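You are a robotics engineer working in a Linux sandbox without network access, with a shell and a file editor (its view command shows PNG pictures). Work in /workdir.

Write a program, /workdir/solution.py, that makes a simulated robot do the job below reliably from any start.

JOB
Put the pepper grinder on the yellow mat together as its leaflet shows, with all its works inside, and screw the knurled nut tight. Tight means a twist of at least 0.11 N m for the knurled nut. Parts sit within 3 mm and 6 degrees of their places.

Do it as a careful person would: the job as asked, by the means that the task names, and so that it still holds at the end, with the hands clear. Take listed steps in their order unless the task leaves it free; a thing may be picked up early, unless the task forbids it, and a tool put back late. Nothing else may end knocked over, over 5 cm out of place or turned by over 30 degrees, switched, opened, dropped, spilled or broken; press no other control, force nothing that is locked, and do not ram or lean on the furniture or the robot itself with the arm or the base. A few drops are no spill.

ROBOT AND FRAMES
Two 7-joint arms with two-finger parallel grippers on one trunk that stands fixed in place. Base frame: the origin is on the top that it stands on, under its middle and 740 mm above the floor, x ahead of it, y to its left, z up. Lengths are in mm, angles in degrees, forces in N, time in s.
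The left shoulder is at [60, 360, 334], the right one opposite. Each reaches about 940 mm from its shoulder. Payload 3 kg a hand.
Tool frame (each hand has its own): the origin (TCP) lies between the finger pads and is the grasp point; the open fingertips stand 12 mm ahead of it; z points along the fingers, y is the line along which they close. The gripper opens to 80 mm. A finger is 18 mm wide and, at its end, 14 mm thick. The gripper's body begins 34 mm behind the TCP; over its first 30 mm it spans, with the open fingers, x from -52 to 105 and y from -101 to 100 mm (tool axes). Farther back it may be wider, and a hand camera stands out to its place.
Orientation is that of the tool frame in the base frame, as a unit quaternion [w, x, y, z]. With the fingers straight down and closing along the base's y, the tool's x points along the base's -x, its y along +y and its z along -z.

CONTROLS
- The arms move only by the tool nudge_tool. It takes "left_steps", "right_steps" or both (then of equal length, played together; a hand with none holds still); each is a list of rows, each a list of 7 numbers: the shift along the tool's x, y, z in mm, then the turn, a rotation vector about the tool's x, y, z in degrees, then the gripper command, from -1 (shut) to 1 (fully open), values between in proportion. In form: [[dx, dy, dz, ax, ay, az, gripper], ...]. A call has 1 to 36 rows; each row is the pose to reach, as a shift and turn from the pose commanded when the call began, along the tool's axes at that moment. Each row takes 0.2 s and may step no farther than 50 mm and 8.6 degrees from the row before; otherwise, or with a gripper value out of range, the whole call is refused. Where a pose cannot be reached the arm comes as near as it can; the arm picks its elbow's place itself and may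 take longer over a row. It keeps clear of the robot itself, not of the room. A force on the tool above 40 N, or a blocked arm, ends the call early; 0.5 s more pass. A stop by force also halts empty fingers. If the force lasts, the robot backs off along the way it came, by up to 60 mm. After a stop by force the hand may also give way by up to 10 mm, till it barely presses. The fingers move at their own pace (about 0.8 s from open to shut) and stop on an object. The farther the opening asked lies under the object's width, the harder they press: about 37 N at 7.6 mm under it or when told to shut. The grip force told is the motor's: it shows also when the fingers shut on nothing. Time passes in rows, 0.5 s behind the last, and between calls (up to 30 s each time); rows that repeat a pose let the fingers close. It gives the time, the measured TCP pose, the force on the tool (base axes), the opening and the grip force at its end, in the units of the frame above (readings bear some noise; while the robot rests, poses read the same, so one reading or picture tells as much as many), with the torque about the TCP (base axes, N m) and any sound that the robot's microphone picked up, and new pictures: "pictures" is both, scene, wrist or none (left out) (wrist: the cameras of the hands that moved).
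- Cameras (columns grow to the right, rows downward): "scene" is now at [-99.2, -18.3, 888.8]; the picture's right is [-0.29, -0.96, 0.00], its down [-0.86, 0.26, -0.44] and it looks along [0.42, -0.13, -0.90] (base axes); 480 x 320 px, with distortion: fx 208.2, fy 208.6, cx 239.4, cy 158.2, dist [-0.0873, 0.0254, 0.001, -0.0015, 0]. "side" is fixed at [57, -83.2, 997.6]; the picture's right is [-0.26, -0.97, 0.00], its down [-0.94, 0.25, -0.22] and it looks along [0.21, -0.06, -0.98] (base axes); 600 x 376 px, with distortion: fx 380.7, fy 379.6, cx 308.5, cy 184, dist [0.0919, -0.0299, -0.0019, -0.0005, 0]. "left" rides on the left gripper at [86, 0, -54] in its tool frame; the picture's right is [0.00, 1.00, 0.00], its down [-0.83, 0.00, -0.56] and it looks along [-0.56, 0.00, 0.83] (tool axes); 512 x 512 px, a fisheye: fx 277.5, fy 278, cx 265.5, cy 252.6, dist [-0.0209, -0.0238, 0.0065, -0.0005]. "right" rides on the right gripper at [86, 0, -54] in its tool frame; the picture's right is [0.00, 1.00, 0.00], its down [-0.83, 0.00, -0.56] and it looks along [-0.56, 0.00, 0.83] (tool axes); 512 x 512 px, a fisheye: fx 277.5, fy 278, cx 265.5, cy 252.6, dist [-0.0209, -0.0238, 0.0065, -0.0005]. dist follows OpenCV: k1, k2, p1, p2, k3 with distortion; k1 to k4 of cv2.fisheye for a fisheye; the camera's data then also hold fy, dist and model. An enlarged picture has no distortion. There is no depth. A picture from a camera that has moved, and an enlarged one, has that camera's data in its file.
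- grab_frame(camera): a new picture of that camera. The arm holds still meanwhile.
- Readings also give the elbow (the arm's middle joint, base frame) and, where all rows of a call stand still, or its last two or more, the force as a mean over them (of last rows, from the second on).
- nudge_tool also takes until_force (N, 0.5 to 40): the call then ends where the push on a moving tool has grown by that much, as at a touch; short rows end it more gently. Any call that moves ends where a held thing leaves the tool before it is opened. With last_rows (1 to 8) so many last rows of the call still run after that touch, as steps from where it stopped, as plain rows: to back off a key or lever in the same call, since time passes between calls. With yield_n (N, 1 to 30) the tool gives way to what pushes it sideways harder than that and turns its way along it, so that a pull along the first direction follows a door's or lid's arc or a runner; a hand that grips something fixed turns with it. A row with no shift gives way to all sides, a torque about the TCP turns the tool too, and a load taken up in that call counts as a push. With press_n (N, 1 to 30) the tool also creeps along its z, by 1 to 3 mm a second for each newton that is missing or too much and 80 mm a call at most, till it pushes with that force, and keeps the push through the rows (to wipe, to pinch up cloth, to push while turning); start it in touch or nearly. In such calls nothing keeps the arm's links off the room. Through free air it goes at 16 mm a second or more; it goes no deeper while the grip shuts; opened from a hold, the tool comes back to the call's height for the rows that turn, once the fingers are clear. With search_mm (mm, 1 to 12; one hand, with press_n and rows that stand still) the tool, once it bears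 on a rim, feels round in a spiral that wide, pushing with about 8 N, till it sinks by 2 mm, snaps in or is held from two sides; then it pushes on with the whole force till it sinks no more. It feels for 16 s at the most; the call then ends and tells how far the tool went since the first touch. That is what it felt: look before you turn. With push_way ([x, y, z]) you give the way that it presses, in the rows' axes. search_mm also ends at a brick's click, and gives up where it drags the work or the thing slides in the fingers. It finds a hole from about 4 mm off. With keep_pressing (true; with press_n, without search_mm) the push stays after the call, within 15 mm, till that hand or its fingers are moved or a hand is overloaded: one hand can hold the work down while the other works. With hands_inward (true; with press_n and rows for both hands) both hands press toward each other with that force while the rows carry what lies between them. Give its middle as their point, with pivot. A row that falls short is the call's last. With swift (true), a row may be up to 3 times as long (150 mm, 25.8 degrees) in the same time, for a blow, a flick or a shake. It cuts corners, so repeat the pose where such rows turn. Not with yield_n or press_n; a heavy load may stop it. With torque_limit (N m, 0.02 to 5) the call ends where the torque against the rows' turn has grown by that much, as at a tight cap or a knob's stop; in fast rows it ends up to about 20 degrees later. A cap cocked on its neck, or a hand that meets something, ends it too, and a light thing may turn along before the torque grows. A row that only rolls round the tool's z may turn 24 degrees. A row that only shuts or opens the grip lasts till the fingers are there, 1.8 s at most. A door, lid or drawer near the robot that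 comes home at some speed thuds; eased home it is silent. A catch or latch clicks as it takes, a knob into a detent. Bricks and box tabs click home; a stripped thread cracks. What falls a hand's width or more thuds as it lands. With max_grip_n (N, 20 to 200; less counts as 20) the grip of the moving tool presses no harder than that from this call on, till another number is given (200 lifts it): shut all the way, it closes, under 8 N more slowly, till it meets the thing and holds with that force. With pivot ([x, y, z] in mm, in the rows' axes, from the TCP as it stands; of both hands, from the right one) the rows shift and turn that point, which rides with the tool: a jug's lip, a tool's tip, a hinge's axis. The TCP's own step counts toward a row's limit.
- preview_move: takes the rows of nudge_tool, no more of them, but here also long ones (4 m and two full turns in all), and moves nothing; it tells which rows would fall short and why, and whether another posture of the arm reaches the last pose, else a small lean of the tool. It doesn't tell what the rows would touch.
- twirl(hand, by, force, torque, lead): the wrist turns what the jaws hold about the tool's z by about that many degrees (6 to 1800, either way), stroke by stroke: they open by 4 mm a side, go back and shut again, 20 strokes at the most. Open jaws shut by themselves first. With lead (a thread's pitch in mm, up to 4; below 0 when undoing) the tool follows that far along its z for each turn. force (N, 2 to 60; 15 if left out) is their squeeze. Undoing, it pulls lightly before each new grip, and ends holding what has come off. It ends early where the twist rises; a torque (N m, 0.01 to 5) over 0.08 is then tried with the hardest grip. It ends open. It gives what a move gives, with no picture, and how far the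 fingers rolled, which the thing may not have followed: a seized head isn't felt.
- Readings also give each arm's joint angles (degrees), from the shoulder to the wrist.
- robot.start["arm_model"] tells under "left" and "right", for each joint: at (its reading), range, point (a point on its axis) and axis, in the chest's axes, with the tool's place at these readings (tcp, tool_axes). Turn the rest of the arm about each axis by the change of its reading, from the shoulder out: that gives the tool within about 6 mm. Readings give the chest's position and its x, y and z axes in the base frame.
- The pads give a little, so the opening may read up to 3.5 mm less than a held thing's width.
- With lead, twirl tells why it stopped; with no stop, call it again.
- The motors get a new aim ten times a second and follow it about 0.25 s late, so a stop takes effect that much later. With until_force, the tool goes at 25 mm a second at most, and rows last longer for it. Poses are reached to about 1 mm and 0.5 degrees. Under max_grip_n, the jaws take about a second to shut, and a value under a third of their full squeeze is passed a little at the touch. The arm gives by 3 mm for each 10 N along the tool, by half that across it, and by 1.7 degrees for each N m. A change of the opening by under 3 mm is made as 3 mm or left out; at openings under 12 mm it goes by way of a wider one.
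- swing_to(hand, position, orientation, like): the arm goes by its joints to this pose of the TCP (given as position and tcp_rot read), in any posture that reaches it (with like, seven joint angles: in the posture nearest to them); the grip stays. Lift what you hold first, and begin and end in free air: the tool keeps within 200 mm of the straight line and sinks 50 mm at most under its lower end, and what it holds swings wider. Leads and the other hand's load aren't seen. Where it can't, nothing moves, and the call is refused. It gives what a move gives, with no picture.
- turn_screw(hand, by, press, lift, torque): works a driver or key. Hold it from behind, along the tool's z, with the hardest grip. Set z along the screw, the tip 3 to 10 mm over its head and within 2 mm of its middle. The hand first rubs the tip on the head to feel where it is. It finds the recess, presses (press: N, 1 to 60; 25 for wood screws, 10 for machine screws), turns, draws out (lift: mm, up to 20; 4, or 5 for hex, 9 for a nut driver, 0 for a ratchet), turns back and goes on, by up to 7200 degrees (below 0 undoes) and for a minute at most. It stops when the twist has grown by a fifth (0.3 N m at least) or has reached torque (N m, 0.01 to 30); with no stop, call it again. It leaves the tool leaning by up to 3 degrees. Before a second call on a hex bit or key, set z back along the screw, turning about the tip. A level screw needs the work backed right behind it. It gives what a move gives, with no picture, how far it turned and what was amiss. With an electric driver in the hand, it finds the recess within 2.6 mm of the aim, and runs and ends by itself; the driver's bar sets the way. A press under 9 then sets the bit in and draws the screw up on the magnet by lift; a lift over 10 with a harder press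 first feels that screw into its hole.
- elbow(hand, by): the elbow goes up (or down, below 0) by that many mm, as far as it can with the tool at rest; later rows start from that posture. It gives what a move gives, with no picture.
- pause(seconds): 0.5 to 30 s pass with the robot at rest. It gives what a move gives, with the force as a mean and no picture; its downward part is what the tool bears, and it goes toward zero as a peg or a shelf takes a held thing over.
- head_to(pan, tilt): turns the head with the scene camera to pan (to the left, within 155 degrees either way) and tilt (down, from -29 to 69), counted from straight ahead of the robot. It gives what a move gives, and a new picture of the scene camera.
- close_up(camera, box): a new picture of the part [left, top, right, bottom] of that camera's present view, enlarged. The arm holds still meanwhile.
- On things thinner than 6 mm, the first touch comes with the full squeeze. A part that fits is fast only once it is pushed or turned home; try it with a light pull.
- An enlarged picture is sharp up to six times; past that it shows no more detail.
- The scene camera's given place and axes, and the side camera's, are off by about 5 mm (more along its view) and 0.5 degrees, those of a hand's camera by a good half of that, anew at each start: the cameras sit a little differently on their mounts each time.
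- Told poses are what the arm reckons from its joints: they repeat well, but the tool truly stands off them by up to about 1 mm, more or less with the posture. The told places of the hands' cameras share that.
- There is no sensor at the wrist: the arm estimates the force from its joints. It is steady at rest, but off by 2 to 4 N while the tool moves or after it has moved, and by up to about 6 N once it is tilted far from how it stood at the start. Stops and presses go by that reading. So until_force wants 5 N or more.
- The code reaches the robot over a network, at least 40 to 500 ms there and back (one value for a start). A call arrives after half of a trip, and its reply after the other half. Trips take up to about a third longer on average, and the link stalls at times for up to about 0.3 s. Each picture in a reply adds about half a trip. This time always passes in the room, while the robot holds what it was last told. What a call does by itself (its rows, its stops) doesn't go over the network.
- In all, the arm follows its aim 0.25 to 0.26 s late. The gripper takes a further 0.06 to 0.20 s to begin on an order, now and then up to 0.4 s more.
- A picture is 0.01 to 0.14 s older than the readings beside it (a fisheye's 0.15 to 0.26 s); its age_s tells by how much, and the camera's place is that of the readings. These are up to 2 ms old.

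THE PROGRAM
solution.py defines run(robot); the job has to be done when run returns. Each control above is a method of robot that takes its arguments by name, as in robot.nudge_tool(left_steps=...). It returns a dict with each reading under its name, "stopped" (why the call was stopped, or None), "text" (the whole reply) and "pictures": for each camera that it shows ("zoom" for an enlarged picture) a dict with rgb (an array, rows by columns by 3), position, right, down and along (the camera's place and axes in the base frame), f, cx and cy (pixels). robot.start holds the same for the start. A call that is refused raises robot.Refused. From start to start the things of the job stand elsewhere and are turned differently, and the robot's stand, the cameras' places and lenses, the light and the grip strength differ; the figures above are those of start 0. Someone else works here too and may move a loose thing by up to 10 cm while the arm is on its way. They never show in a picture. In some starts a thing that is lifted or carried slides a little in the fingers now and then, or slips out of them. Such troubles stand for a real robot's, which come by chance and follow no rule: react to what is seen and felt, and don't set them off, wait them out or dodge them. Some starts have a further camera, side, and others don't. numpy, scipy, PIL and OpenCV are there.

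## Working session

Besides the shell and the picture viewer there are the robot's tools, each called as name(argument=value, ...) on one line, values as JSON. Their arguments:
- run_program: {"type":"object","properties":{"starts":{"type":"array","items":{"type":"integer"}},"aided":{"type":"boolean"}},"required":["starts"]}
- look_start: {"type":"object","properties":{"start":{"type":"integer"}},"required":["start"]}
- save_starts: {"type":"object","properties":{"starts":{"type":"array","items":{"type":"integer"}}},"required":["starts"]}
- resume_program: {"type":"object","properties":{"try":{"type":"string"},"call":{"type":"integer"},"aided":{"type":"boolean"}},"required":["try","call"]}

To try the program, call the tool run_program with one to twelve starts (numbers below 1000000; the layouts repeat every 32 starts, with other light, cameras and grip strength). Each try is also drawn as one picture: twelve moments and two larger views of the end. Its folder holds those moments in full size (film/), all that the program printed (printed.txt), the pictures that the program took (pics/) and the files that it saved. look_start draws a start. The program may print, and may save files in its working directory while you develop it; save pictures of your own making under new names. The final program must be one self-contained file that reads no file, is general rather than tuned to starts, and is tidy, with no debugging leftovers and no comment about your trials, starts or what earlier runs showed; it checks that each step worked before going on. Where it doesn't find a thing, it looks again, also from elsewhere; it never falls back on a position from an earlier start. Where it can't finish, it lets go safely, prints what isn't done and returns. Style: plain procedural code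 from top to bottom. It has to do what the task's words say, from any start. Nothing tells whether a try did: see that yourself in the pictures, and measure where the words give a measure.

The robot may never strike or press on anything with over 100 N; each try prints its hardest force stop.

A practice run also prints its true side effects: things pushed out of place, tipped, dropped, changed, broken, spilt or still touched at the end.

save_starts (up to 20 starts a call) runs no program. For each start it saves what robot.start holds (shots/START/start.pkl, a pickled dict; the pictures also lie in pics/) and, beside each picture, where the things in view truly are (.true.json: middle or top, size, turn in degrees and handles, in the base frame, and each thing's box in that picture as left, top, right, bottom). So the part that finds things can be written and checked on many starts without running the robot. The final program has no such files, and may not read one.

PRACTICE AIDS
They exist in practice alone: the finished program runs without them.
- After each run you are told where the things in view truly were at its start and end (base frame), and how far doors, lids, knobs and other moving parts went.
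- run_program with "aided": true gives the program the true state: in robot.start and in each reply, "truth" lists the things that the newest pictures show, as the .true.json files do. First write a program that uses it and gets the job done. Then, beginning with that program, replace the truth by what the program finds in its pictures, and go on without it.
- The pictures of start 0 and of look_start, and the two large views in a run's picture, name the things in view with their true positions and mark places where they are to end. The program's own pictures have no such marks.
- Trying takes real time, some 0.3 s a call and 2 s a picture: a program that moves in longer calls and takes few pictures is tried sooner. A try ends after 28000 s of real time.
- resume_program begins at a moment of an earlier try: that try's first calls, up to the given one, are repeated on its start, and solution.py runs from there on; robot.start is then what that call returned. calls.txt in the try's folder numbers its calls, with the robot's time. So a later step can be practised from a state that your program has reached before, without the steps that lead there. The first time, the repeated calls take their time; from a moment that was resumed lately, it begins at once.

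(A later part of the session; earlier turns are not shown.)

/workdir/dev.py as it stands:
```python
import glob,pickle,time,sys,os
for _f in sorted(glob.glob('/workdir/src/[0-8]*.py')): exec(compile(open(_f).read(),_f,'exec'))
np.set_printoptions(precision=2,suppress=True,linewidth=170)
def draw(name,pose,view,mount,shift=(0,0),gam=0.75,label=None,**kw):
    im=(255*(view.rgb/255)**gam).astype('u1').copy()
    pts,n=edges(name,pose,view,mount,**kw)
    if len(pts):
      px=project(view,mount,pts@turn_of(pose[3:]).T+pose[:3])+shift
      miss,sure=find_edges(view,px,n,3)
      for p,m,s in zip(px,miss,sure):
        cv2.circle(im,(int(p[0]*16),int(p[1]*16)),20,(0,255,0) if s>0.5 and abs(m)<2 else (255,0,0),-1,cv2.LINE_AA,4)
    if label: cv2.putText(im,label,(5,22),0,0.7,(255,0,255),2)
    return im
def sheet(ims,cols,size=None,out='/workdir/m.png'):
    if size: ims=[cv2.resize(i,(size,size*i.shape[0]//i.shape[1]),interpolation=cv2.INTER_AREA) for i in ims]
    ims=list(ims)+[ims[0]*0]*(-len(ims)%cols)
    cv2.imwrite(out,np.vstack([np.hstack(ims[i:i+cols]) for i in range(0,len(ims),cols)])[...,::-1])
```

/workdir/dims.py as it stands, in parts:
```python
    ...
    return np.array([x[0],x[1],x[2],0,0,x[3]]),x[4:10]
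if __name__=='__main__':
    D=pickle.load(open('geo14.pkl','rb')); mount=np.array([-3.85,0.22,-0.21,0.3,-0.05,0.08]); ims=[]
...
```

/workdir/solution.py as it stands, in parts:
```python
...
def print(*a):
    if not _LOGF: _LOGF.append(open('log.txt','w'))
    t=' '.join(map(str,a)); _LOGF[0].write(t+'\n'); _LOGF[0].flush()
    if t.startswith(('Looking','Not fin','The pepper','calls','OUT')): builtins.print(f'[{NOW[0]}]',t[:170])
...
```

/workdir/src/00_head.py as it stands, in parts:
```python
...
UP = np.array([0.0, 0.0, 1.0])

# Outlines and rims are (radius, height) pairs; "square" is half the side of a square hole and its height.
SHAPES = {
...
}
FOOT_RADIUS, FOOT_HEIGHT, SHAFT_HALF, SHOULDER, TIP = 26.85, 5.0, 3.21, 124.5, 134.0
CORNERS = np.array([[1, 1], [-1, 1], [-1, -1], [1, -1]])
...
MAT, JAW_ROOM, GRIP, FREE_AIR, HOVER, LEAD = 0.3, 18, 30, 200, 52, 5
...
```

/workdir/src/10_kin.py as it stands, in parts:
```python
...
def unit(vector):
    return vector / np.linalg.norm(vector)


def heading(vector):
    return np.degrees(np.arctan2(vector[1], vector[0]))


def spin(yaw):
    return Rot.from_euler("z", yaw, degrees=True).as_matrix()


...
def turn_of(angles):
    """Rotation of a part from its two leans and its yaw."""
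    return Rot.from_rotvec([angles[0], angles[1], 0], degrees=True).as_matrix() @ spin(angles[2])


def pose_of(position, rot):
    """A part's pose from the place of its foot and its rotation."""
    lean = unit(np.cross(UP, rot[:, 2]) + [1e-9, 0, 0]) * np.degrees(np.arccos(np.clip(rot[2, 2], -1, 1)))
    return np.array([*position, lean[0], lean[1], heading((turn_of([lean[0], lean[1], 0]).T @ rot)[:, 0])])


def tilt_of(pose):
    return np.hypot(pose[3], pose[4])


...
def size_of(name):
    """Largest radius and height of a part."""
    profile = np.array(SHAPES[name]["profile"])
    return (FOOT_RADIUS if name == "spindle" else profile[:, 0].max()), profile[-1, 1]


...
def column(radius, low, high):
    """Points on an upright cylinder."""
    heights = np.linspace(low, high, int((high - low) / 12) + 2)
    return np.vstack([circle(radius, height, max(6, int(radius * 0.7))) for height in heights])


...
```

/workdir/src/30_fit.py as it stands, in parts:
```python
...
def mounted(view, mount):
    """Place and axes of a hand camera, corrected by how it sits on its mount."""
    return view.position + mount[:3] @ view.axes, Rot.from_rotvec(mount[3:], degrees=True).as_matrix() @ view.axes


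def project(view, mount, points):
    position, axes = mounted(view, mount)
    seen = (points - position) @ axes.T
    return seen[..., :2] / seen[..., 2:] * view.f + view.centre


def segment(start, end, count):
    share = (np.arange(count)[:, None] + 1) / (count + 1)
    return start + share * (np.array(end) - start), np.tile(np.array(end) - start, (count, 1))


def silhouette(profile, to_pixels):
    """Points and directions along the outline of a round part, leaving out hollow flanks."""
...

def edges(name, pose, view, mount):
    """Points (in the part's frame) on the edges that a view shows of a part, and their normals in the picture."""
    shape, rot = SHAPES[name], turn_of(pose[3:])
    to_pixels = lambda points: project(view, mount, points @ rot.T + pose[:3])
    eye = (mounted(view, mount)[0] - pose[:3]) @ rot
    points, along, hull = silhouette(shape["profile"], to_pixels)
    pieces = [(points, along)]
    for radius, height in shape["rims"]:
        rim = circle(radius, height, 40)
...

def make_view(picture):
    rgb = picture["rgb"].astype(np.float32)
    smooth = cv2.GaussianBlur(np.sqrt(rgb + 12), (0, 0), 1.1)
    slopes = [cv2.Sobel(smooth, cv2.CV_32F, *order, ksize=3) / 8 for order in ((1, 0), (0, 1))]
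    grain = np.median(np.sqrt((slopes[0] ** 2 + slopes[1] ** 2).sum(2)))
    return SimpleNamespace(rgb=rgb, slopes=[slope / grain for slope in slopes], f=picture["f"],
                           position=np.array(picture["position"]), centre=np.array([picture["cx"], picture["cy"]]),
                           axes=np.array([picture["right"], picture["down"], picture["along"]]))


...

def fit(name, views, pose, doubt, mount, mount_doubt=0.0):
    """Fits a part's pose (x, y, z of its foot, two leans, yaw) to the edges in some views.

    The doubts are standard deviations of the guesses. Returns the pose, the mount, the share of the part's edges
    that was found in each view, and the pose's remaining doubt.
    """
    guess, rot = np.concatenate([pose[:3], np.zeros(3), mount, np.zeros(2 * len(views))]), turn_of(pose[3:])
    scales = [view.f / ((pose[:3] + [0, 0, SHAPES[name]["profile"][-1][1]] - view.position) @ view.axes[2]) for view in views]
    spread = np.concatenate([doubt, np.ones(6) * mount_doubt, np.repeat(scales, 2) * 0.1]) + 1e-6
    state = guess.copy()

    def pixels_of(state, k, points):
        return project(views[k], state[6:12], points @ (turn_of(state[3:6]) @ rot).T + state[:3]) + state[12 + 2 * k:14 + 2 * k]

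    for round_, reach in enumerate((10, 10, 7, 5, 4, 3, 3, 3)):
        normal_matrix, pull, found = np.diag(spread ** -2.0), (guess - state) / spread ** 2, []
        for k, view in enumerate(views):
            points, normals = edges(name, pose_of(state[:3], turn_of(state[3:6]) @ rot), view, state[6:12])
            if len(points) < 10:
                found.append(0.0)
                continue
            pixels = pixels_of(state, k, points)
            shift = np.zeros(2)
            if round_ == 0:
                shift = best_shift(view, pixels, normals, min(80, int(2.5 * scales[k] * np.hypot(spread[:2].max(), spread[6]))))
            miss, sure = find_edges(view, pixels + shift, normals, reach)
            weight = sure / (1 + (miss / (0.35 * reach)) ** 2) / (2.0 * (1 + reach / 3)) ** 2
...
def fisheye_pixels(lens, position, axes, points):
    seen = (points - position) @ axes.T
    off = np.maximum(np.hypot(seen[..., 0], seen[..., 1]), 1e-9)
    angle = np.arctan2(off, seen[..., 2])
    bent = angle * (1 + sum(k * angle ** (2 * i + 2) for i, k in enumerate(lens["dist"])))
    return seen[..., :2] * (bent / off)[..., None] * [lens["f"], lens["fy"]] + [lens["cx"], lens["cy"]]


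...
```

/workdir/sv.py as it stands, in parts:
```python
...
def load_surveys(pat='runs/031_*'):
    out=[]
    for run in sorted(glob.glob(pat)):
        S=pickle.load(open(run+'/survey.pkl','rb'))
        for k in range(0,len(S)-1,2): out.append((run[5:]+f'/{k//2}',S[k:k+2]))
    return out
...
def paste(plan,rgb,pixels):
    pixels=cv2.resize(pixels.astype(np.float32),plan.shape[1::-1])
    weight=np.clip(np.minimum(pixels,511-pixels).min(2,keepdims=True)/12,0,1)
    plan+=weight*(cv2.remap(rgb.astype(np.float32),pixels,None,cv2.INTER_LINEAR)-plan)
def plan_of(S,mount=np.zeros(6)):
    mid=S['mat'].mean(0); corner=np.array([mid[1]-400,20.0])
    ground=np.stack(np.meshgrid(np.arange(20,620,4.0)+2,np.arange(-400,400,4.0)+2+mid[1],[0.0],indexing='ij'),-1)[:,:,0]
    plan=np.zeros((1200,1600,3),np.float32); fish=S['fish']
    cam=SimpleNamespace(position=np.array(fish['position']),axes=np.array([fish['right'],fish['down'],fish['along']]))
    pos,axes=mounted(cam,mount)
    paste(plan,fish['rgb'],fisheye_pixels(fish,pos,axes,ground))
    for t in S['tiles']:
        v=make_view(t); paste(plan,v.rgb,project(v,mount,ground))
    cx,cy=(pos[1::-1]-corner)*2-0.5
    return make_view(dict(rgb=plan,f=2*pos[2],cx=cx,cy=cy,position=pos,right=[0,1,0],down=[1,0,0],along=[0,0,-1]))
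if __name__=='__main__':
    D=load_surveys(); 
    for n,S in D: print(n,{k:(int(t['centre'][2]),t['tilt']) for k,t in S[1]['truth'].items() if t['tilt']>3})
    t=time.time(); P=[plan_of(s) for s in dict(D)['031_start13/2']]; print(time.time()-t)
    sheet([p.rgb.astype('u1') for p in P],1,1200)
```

View /workdir/m.png

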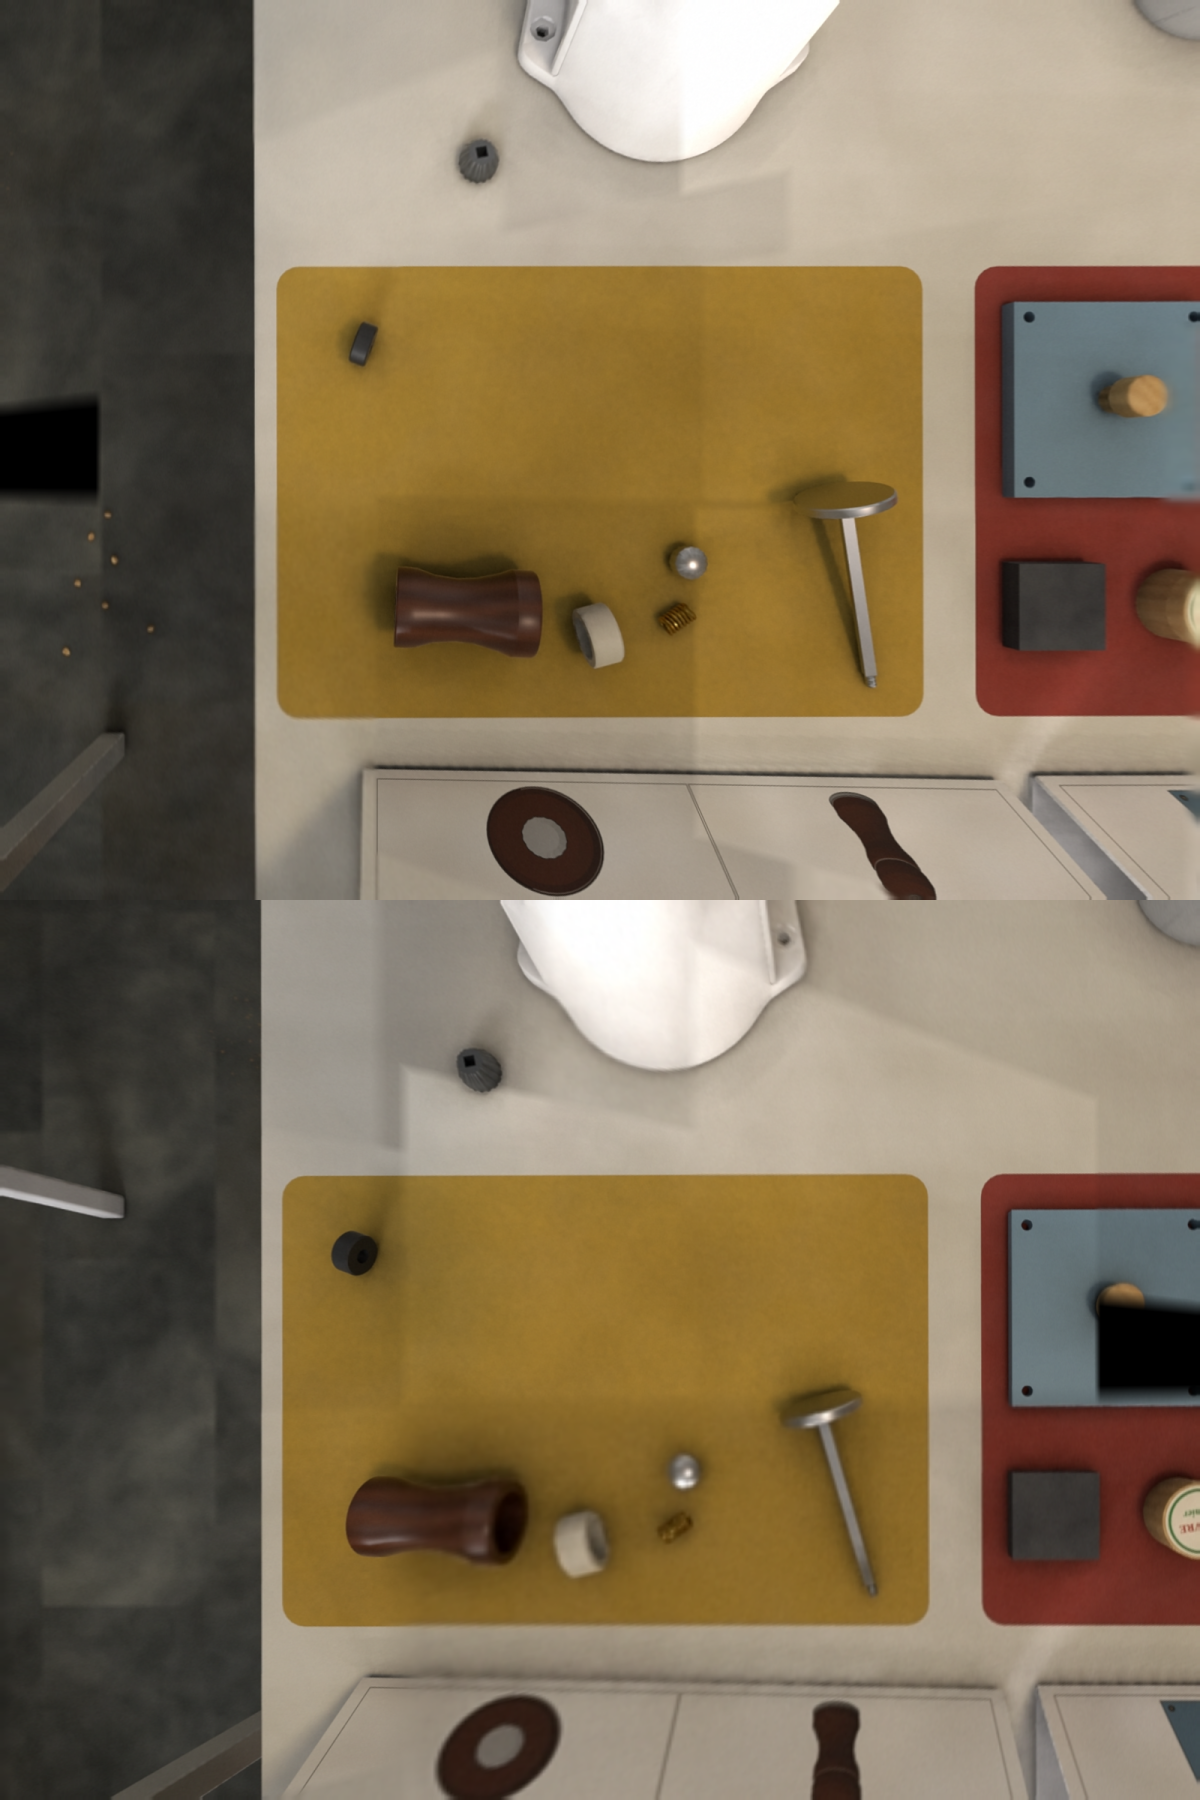

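```bash
cd /workdir && python3 - <<'E'
s=open('sv.py').read()
s=s.replace('''    plan+=weight*(cv2.remap(rgb.astype(np.float32),pixels,None,cv2.INTER_LINEAR)-plan)''','''    piece=cv2.remap(rgb.astype(np.float32),pixels,None,cv2.INTER_LINEAR)
    inside=weight[::8,::8,0]>0.99
    if plan.any(): piece*=np.median((plan[::8,::8][inside]+1)/(piece[::8,::8][inside]+1),axis=0)
    plan+=weight*(piece-plan)''').replace("for t in S['tiles']:","for t in sorted(S['tiles'],key=lambda t:t['f']):")
s=s[:s.index("if __name__")]
open('sv.py','w').write(s)
E
cat > t8.py <<'E'
from sv import *
D=dict(load_surveys()); ims=[]
print([round(t['f']) for t in D['031_start1/1'][0]['tiles']],[round(t['f']) for t in D['031_start1/1'][1]['tiles']])
for run,n in (('1/1','bush'),('1/0','bush'),('13/2','bush'),('13/2','ring'),('15/2','head'),('4/2','head'),('8/2','head'),('4/1','cone'),('4/1','body'),('7/1','nut'),('8/1','nut'),('8/0','nut'),('13/0','ring'),('7/2','spring'),('7/2','body')):
    for v in D['031_start'+run]:
        c=np.array(v['truth'][n]['centre'],float); best=None
        for t in v['tiles']:
            w=make_view(t); p=project(w,v['mount'],c); m=min(min(p.min(),(512-p).min()),60)+w.f/100
            if best is None or m>best[0]: best=(m,w,p)
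        m,w,p=best; h=int((55 if n=='body' else 34 if n=='head' else 24)*w.f/((c-w.position)@w.axes[2]))
        im=cv2.getRectSubPix((255*(w.rgb/255)**0.7).astype('u1'),(2*h,2*h),tuple(p)); im=cv2.resize(im,(260,260),interpolation=cv2.INTER_CUBIC)
        cv2.putText(im,f"{n} {v['truth'][n]['tilt']}",(3,16),0,0.55,(255,0,255),1); ims.append(im)
sheet(ims,6)
E
python3 t8.py
```

```text
[260, 684, 1028, 474, 866, 1200, 240, 798, 1144] [1032, 691, 260, 1200, 868, 474, 1131, 793, 240]
```

View /workdir/m.png

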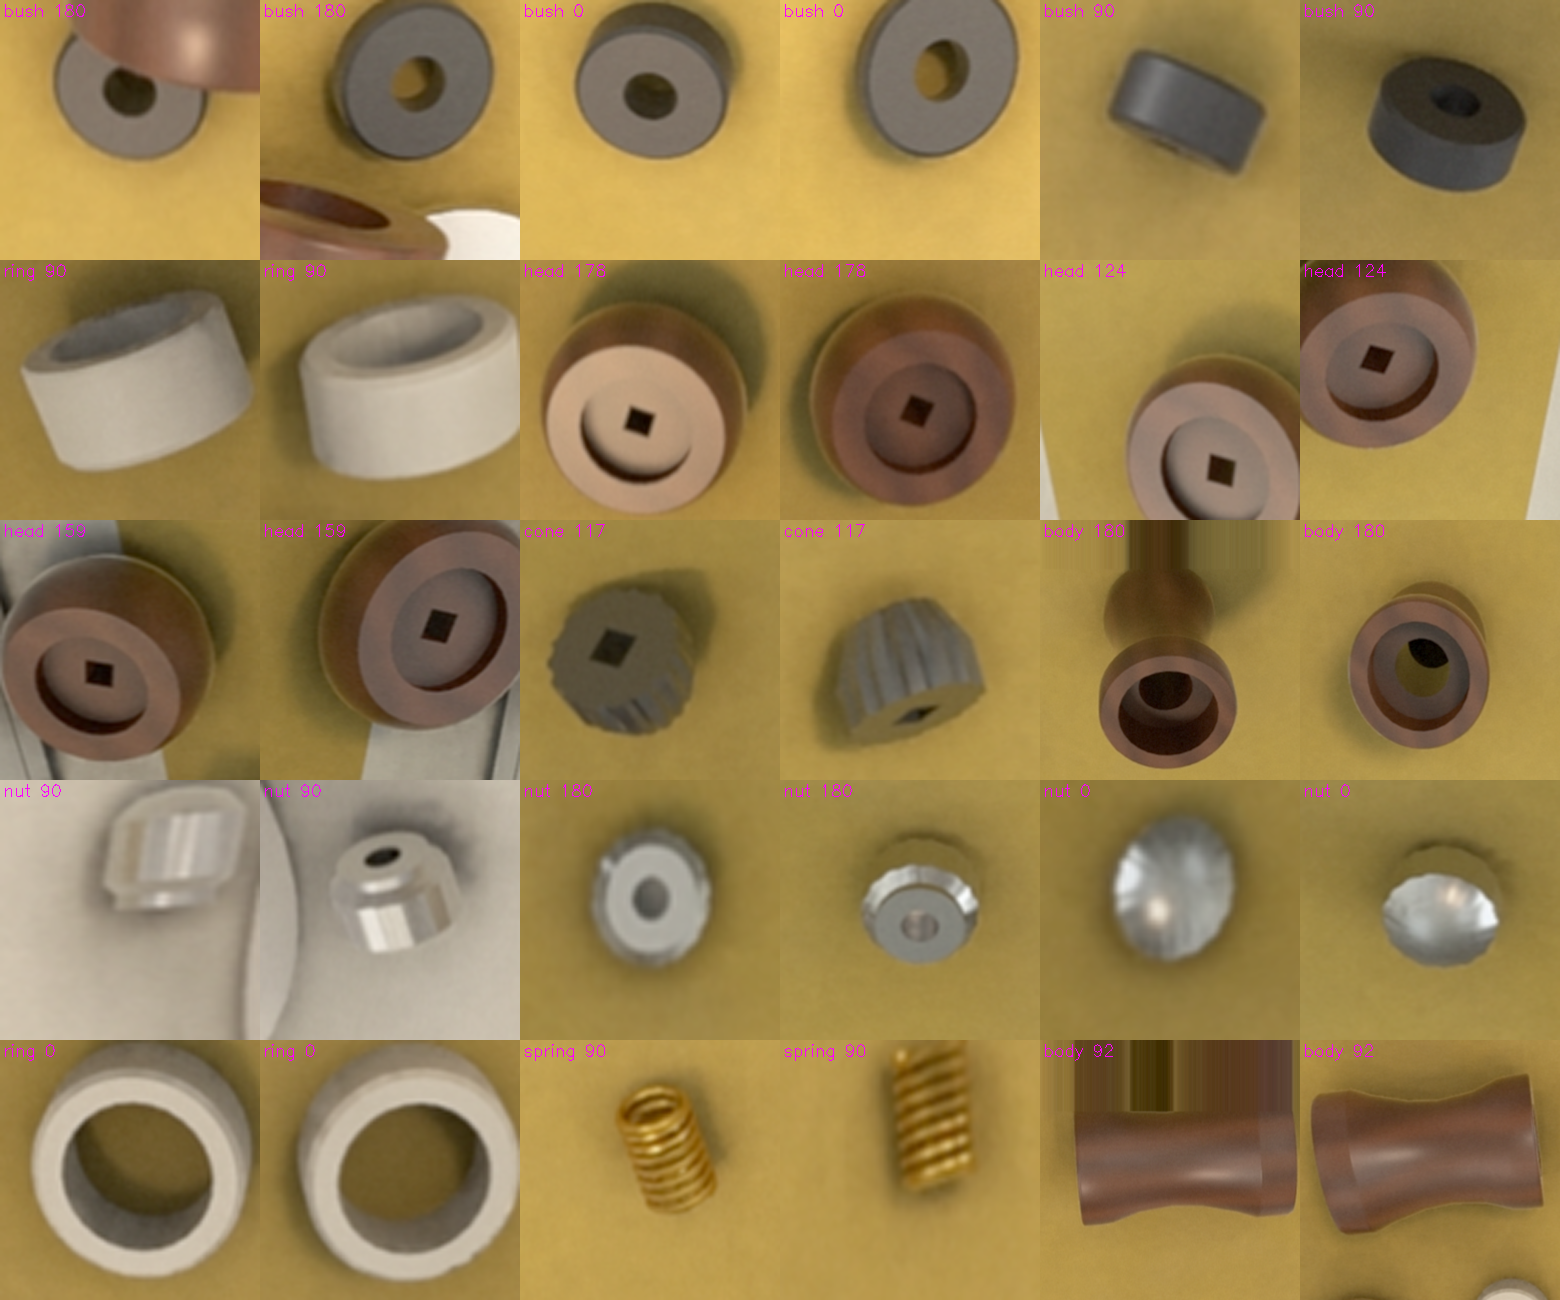

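```bash
cd /workdir && python3 - <<'E'
p='src/00_head.py'; s=open(p).read()
i=s.index('# Outlines and rims'); j=s.index('FOOT_RADIUS,')
s=s[:i]+'''# Outlines and rims are (radius, height) pairs; "square" is half the side of a square hole and its height;
# "rests" are the tilts at which a part can come to rest. Ring, spring and bush are the same either way up.
SHAPES = {
    "spindle": dict(profile=[(3.0, 126.0), (3.0, 133.0), (2.0, 134.0)], rims=[(2.0, 134.0)], rests=(0, 101), colour="any"),
    "cone": dict(profile=[(12.9, 0), (12.9, 7.5), (8.3, 17)], rims=[(8.3, 17), (12.7, 0)], square=(3.49, 17),
                 rests=(0, 117, 180), colour="dark"),
    "ring": dict(profile=[(17.8, 0), (19, 1.2), (19, 17.3), (17.8, 18.5)], rims=[(13.6, 18.5), (17.8, 18.5), (13.6, 0), (17.8, 0)],
                 rests=(0, 90), colour="pale"),
    "spring": dict(profile=[(6.7, 0.5), (6.7, 19.2)], rims=[(5.2, 19.6), (5.2, 0)], rests=(0, 90), colour="yellow"),
    "body": dict(profile=[(26, 0), (27, 2), (27, 14), (25, 78), (25, 84.5), (24, 86)], rims=[(13.85, 86), (19.3, 0)],
                 rests=(0, 92, 180), colour="wood"),
    "bush": dict(profile=[(12.6, 0), (13.6, 1), (13.6, 10.4), (12.6, 11.4)], rims=[(4.82, 11.4), (4.82, 0)],
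                 rests=(0, 90), colour="dark"),
    "head": dict(profile=[(22, 0), (24, 3), (25.9, 12), (26, 19), (24.5, 25), (22.6, 30), (17, 34.3), (12, 36.2)],
                 rims=[(14, 0), (22, 0)], square=(3.49, 36.2), rests=(0, 95, 124, 141, 159, 180), colour="wood"),
    "nut": dict(profile=[(8.3, 0), (10.5, 3), (10.5, 13), (7.7, 15.8), (3, 17.2)], rims=[(10.3, 13.5), (8.1, 0), (2.7, 0)],
                rests=(0, 90, 180), colour="pale"),
}
'''+s[j:]
open(p,'w').write(s)
p='src/30_fit.py'; s=open(p).read()
i=s.index('def edges('); j=s.index('def make_view')
s=s[:i]+'''def shaft_edges(eye, to_pixels, keyed):
    """Pieces of edge on the spindle below its tip: the foot, and the shaft as a square bar or, of unknown yaw, as a round one."""
    pieces = [silhouette([(FOOT_RADIUS, 0.3), (FOOT_RADIUS, FOOT_HEIGHT)], to_pixels)[:2]]
    for k in range(4 if keyed else 0):
        corner, neighbour = CORNERS[k] * SHAFT_HALF, CORNERS[k - 1] * SHAFT_HALF
        pieces.append(segment([*corner, SHOULDER], [*neighbour, SHOULDER], 10))
        if (CORNERS[k] * eye[:2] > SHAFT_HALF).any():
            pieces.append(segment([*corner, SHOULDER], [*corner, SHOULDER - 24], 16))
    for side in () if keyed else (-3.8, 3.8):
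        flank = side * unit(np.cross(UP, eye))
        pieces.append(segment(flank + SHOULDER * UP, flank + 40 * UP, 24))
    return pieces


def edges(name, pose, view, mount, keyed=True):
    """Points (in the part's frame) on the edges that a view shows of a part, and their normals in the picture.

    Unless keyed, the edges that depend on the part's yaw are left out.
    """
    shape, rot = SHAPES[name], turn_of(pose[3:])
    to_pixels = lambda points: project(view, mount, points @ rot.T + pose[:3])
    eye = (mounted(view, mount)[0] - pose[:3]) @ rot
    faces_eye = lambda height: unit(eye - height * UP)[2] * (1 if height else -1) > 0.15
    points, along, hull = silhouette(shape["profile"], to_pixels)
    pieces = [(points, along)]
    for rim in (circle(radius, height, 40) for radius, height in shape["rims"] if faces_eye(height)):
        pieces.append((rim, np.cross(UP, rim)))
    if keyed and "square" in shape and tilt_of(pose) < 60:
        half, height = shape["square"]
        pieces += [segment([*CORNERS[k] * half, height], [*CORNERS[k - 1] * half, height], 10) for k in range(4)]
    if name == "spindle":
        pieces = pieces if keyed else [(points[::5], along[::5])]
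        for points, along in shaft_edges(eye, to_pixels, keyed and tilt_of(pose) < 60):
            free = [cv2.pointPolygonTest(hull.astype(np.float32), tuple(p), True) < -2 for p in to_pixels(points)]
            pieces.append((points[free], along[free]))
    points, along = (np.vstack(column) for column in zip(*pieces))
    pixels = to_pixels(points)
    step = to_pixels(points + along * 0.01) - pixels
    normals = step[:, ::-1] * [1, -1] / np.linalg.norm(step, axis=1, keepdims=True)
    inside = ((pixels > 6) & (pixels < np.array(view.rgb.shape[1::-1]) - 7)).all(1)
    return points[inside], normals[inside]


'''+s[j:]
s=s.replace("def fit(name, views, pose, doubt, mount, mount_doubt=0.0):","def fit(name, views, pose, doubt, mount, mount_doubt=0.0, keyed=True, slack=0.1):")
s=s.replace("np.repeat(scales, 2) * 0.1]","np.repeat(scales, 2) * slack]").replace("view, state[6:12])\n            if len","view, state[6:12], keyed)\n            if len")
s=s.replace('''    return view.position + mount[:3] @ view.axes, Rot''','''    if not mount.any():
        return view.position, view.axes
    return view.position + mount[:3] @ view.axes, Rot''')
open(p,'w').write(s)
E
cat > src/45_survey.py <<'E'
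# ---------------------------------------------------------------- looking round the table

def plan_view(arm, whole, tiles, area):
    """An area of the table as seen straight down from where a camera is, pieced together from its pictures."""
    camera = SimpleNamespace(position=np.array(whole["position"]), axes=np.array([whole["right"], whole["down"], whole["along"]]))
    eye, axes = mounted(camera, arm.mount)
    ground = np.stack(np.meshgrid(*(np.arange(low + 2, high, 4.0) for low, high in area.T), [0.0], indexing="ij"), -1)[:, :, 0]
    spread = lambda pixels: cv2.resize(pixels.astype(np.float32), None, fx=8, fy=8)
    plan = cv2.remap(whole["rgb"], spread(fisheye_pixels(whole, eye, axes, ground)), None, cv2.INTER_LINEAR).astype(np.float32)
    for tile in sorted(tiles, key=lambda tile: tile.f):
        pixels = project(tile, arm.mount, ground)
        inset = np.minimum(pixels, 511 - pixels).min(2)
        piece = cv2.remap(tile.rgb, spread(pixels), None, cv2.INTER_LINEAR)
        if (inset > 0).any():
            exposure = np.median((plan[4::8, 4::8][inset > 0] + 1) / (piece[4::8, 4::8][inset > 0] + 1), axis=0)
            plan += np.clip(spread(inset) / 12, 0, 1)[..., None] * (piece * exposure - plan)
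    cy, cx = (eye[:2] - area[0]) * 2 - 0.5
    return make_view(dict(rgb=plan, f=2 * eye[2], cx=cx, cy=cy, position=eye, right=[0, 1, 0], down=[1, 0, 0], along=-UP))


def halved(picture):
    return cv2.resize(picture, None, fx=0.5, fy=0.5, interpolation=cv2.INTER_AREA)


def align_plans(plans):
    """Shifts two plan views, taken from opposite sides, so that the table itself coincides in them."""
    first, second = (halved(np.log(plan.rgb[..., 0] + 20) - np.log(plan.rgb[..., 2] + 20)) for plan in plans)
    shift = np.array(cv2.minMaxLoc(cv2.matchTemplate(second, first[90:-90, 90:-90], cv2.TM_CCOEFF_NORMED)[74:-74, 74:-74])[3]) - 16
    plans[0].centre, plans[1].centre = plans[0].centre - shift, plans[1].centre + shift


def prepare_plan(plan):
    """Adds maps, at 1 mm a pixel, of what is still unexplained and of how clear an edge is near, for eight directions."""
    du, dv = plan.slopes
    uu, uv, vv = (halved((a * b).sum(2)) for a, b in ((du, du), (du, dv), (dv, dv)))
    across = [np.sqrt(np.abs(uu * c * c + 2 * uv * c * s + vv * s * s)) for c, s, _ in circle(1, 0, 16)[:8].astype(np.float32)]
    clear = [np.clip((across[k] - 1.2 * across[k - 4] - 2) / 6, 0, 1) for k in range(8)]
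    plan.edges = np.array([cv2.dilate(layer, np.ones((3, 3))) for layer in clear])
    plan.unexplained = np.ones(uu.shape, np.uint8)


def outlines(plan, name, pose):
    """Convex polygons that cover a part in a plan view."""
    profiles = [SHAPES[name]["profile"]]
    if name == "spindle":
        profiles = [[(FOOT_RADIUS, 0), (FOOT_RADIUS, FOOT_HEIGHT)], [(4, 0), (4, TIP)]]
    to_pixels = lambda points: project(plan, np.zeros(6), points @ turn_of(pose[3:]).T + pose[:3])
    return [silhouette(profile, to_pixels)[2] for profile in profiles]


def explain(plans, name, pose):
    """Takes a part that has been found out of the search for the others."""
    for plan in plans:
        for outline in outlines(plan, name, pose):
            cv2.fillConvexPoly(plan.unexplained, np.round(outline / 2).astype(np.int32), 0)
            cv2.polylines(plan.unexplained, [np.round(outline / 2).astype(np.int32)], True, 0, 4)
        plan.edges *= plan.unexplained


def resting_pose(name, place, tilt, yaw):
    """The pose of a part that rests on the table at a tilt, with its top toward yaw and its middle over place."""
    pose = pose_of(np.zeros(3), spin(yaw) @ turn_of([0, tilt, 0]))
    middle = turn_of(pose[3:])[:2, 2] * size_of(name)[1] / 2
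    profile = np.array(SHAPES[name]["profile"] + [(FOOT_RADIUS, 0)] * (name == "spindle"))
    pose[:3] = *(place[:2] - middle), MAT + (profile @ [np.sin(np.radians(tilt)), -np.cos(np.radians(tilt))]).max()
    return pose


def edge_scores(plans, name, pose, steps):
    """The share of a part's unhidden edges that the plan views show, for the pose shifted by all these steps in x and y."""
    shown, unhidden, count = 0, 0, 0
    for plan in plans:
        points, normals = (column[::2] for column in edges(name, pose, plan, np.zeros(6), False))
        points = points @ turn_of(pose[3:]).T + pose[:3]
        gain = plan.position[2] / (plan.position[2] - points[:, 2])
        pixels = (project(plan, np.zeros(6), points)[..., None] / 2 + gain[:, None, None] * steps + 0.25).astype(int)
        rows, columns = (np.clip(pixels[:, 1 - k], 0, plan.unexplained.shape[k] - 1) for k in (0, 1))
        direction = np.round(heading(normals.T) / 22.5).astype(int) % 8
        shown = shown + plan.edges[direction[:, None, None], rows[:, :, None], columns[:, None]].sum(0)
        unhidden = unhidden + plan.unexplained[rows[:, :, None], columns[:, None]].sum(0)
        count += len(points)
    return shown / (0.8 * unhidden + 0.2 * count + 1e-6)


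def sightings(plans, name, tilts, cells):
    """The likeliest poses of a part at these tilts, within 50 mm of some places."""
    steps, found = np.arange(-50, 51, 2.0), []
    for tilt in tilts:
        turn = 180 if len(SHAPES[name]["rests"]) == 2 and name != "spindle" else 360
        for yaw in np.arange(0, turn, min(15, 450 / size_of(name)[1]) if tilt % 180 else 360):
            for cell in cells:
                scores = edge_scores(plans, name, resting_pose(name, cell, tilt, yaw), steps)
                best = np.unravel_index(scores.argmax(), scores.shape)
                found.append((scores[best], cell + steps[list(best)], tilt, yaw))
    chosen = []
    for score, place, tilt, yaw in sorted(found, key=lambda sighting: -sighting[0]):
        alike = [other for other in chosen if np.linalg.norm(other[0] - place) < 25]
        if len(chosen) < 8 and len(alike) < 4 and all(other[1] != tilt or abs((other[2] - yaw + 180) % 360 - 180) > 40 for other in alike):
            chosen.append((place, tilt, yaw))
    return [resting_pose(name, *sighting) for sighting in chosen]


E
cat > sv.py <<'E'
from dev import *
def load_surveys(pat='runs/031_*'):
    out=[]
    for run in sorted(glob.glob(pat)):
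        if not os.path.exists(run+'/survey.pkl'): continue
        S=pickle.load(open(run+'/survey.pkl','rb'))
        for k in range(0,len(S)-1,2): out.append((run[5:]+f'/{k//2}',S[k:k+2]))
    return out
def plans_of(S):
    y=round(S[0]['mat'][:,1].mean()); area=np.array([[20,y-400],[620,y+400]])
    P=[plan_view(SimpleNamespace(mount=s['mount']),s['fish'],[make_view(t) for t in s['tiles']],area) for s in S]
    align_plans(P)
    for p in P: prepare_plan(p)
    return P,y
E
cat > t9.py <<'E'
from sv import *
from multiprocessing import Pool
cv2.setNumThreads(1)
def one(a):
    tag,S=a; t0=time.time(); P,y=plans_of(S); out=[f'{tag} {time.time()-t0:.1f}s']; crops=[]
    for n in SHAPES:
        t=S[1]['truth'][n]; c=np.array(t['centre'])
        if c[2]<0: continue
        tilt=min(SHAPES[n]['rests'],key=lambda r:abs(r-(t['tilt'] if len(SHAPES[n]['rests'])>2 or t['tilt']<135 else 0)))
        pose=sightings(P,n,[tilt],[c[:2]])[0]
        r=fit(n,P,pose,[2,2,0.1,0.01,0.01,5],np.zeros(6),keyed=False,slack=1.0)
        mid=r.pose[:3]+turn_of(r.pose[3:])[:,2]*size_of(n)[1]/2
        cols=[]
        for p in P:
            m=np.zeros(p.rgb.shape[:2],'u1'); cv2.fillConvexPoly(m,outlines(p,n,r.pose)[0].round().astype('i4'),1); cols.append(p.rgb[cv2.erode(m,np.ones((5,5)))>0])
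        matc=np.median(P[0].rgb[400:900:8,450:1150:8].reshape(-1,3),0)
        crops.append((tag,n,tilt,r.pose,mid-c,r.found,float(edge_scores(P,n,r.pose,np.zeros(1))[0,0]),cols,matc))
    return out,crops
if __name__=='__main__':
    R=Pool(4).map(one,load_surveys()); C=[c for r in R for c in r[1]]; pickle.dump(C,open('/tmp/C.pkl','wb')); print(R[0][0],os.cpu_count())
    for n in SHAPES:
        for tilt in SHAPES[n]['rests']:
            L=[c for c in C if c[1]==n and c[2]==tilt]
            if L: print(n,tilt,len(L),'err',np.sort([np.hypot(*c[4][:2]) for c in L])[-4:].round(1),'found',np.percentile([c[5].mean() for c in L],[0,20,50,100]),'score',np.percentile([c[6] for c in L],[0,20,50,100]),'col',np.median([np.median(np.vstack(c[7]),0)/c[8][0] for c in L],0))
    print({c[0][4:-2]:c[8].round().tolist() for c in C})
E
time python3 t9.py
```

```text
['031_start1/0 3.2s'] 2
spindle 0 13 err [ 2.6  3.8 35.8 64.3] found [0.07 0.55 0.75 0.87] score [0.13 0.77 0.95 0.99] col [1.2  1.13 1.04]
spindle 101 4 err [1.5 1.9 3.9 4.9] found [0.66 0.67 0.71 0.75] score [0.74 0.76 0.77 0.8 ] col [0.67 0.52 0.2 ]
cone 0 16 err [1.8 1.8 2.  3.9] found [0.69 0.84 0.86 0.95] score [0.87 0.89 0.95 1.  ] col [0.5  0.45 0.4 ]
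cone 117 2 err [ 1.7 37.1] found [0.72 0.74 0.77 0.81] score [0.87 0.87 0.88 0.9 ] col [0.45 0.37 0.19]
ring 0 17 err [ 3.2  3.3 57.4 63.1] found [0.13 0.85 0.86 0.9 ] score [0.25 1.   1.   1.  ] col [0.67 0.56 0.42]
ring 90 1 err [1.1] found [0.83 0.83 0.83 0.83] score [0.96 0.96 0.96 0.96] col [0.99 0.91 0.76]
spring 0 12 err [ 2.9  2.9 24.1 65.6] found [0.29 0.63 0.84 0.93] score [0.55 0.85 0.99 1.  ] col [0.6  0.38 0.05]
spring 90 6 err [1.2 1.5 1.6 1.7] found [0.6  0.7  0.74 0.79] score [0.87 0.94 0.95 0.97] col [0.68 0.45 0.12]
body 0 8 err [1.8 2.  2.  2.1] found [0.76 0.84 0.9  0.94] score [0.84 0.97 0.99 1.  ] col [0.46 0.29 0.15]
body 92 8 err [1.5 1.9 2.  3. ] found [0.88 0.9  0.92 0.98] score [0.85 0.91 0.97 0.99] col [0.51 0.32 0.21]
body 180 2 err [0.9 1. ] found [0.95 0.95 0.95 0.96] score [1. 1. 1. 1.] col [0.35 0.23 0.13]
bush 0 16 err [2.5 2.7 2.8 3. ] found [0.84 0.93 0.95 1.  ] score [0.89 0.97 1.   1.  ] col [0.33 0.32 0.3 ]
bush 90 2 err [0.9 1. ] found [0.94 0.94 0.94 0.95] score [0.98 0.98 0.98 0.98] col [0.26 0.25 0.22]
head 0 14 err [1.6 1.8 2.2 2.3] found [0.84 0.87 0.88 0.99] score [0.92 0.96 0.97 1.  ] col [0.52 0.33 0.23]
head 124 1 err [19.8] found [0.54 0.54 0.54 0.54] score [0.66 0.66 0.66 0.66] col [0.54 0.39 0.31]
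head 159 1 err [6.5] found [0.59 0.59 0.59 0.59] score [0.83 0.83 0.83 0.83] col [0.62 0.43 0.32]
head 180 1 err [1.7] found [0.92 0.92 0.92 0.92] score [0.95 0.95 0.95 0.95] col [0.47 0.28 0.19]
nut 0 14 err [2.5 2.5 2.7 3. ] found [0.62 0.67 0.8  0.94] score [0.8  0.86 0.98 1.  ] col [0.82 0.8  0.73]
nut 90 2 err [3.4 3.5] found [0.8  0.81 0.82 0.83] score [0.88 0.88 0.88 0.88] col [0.8  0.73 0.63]
nut 180 2 err [0.9 0.9] found [0.82 0.83 0.84 0.86] score [0.95 0.96 0.96 0.97] col [0.94 0.93 0.84]
{'start1': [181.0, 139.0, 52.0], 'start13': [156.0, 120.0, 47.0], 'start15': [171.0, 130.0, 48.0], 'start4': [176.0, 140.0, 54.0], 'start7': [155.0, 119.0, 44.0], 'start8': [114.0, 88.0, 32.0]}
real	0m21.345s
user	0m37.105s
sys	0m2.404s
```

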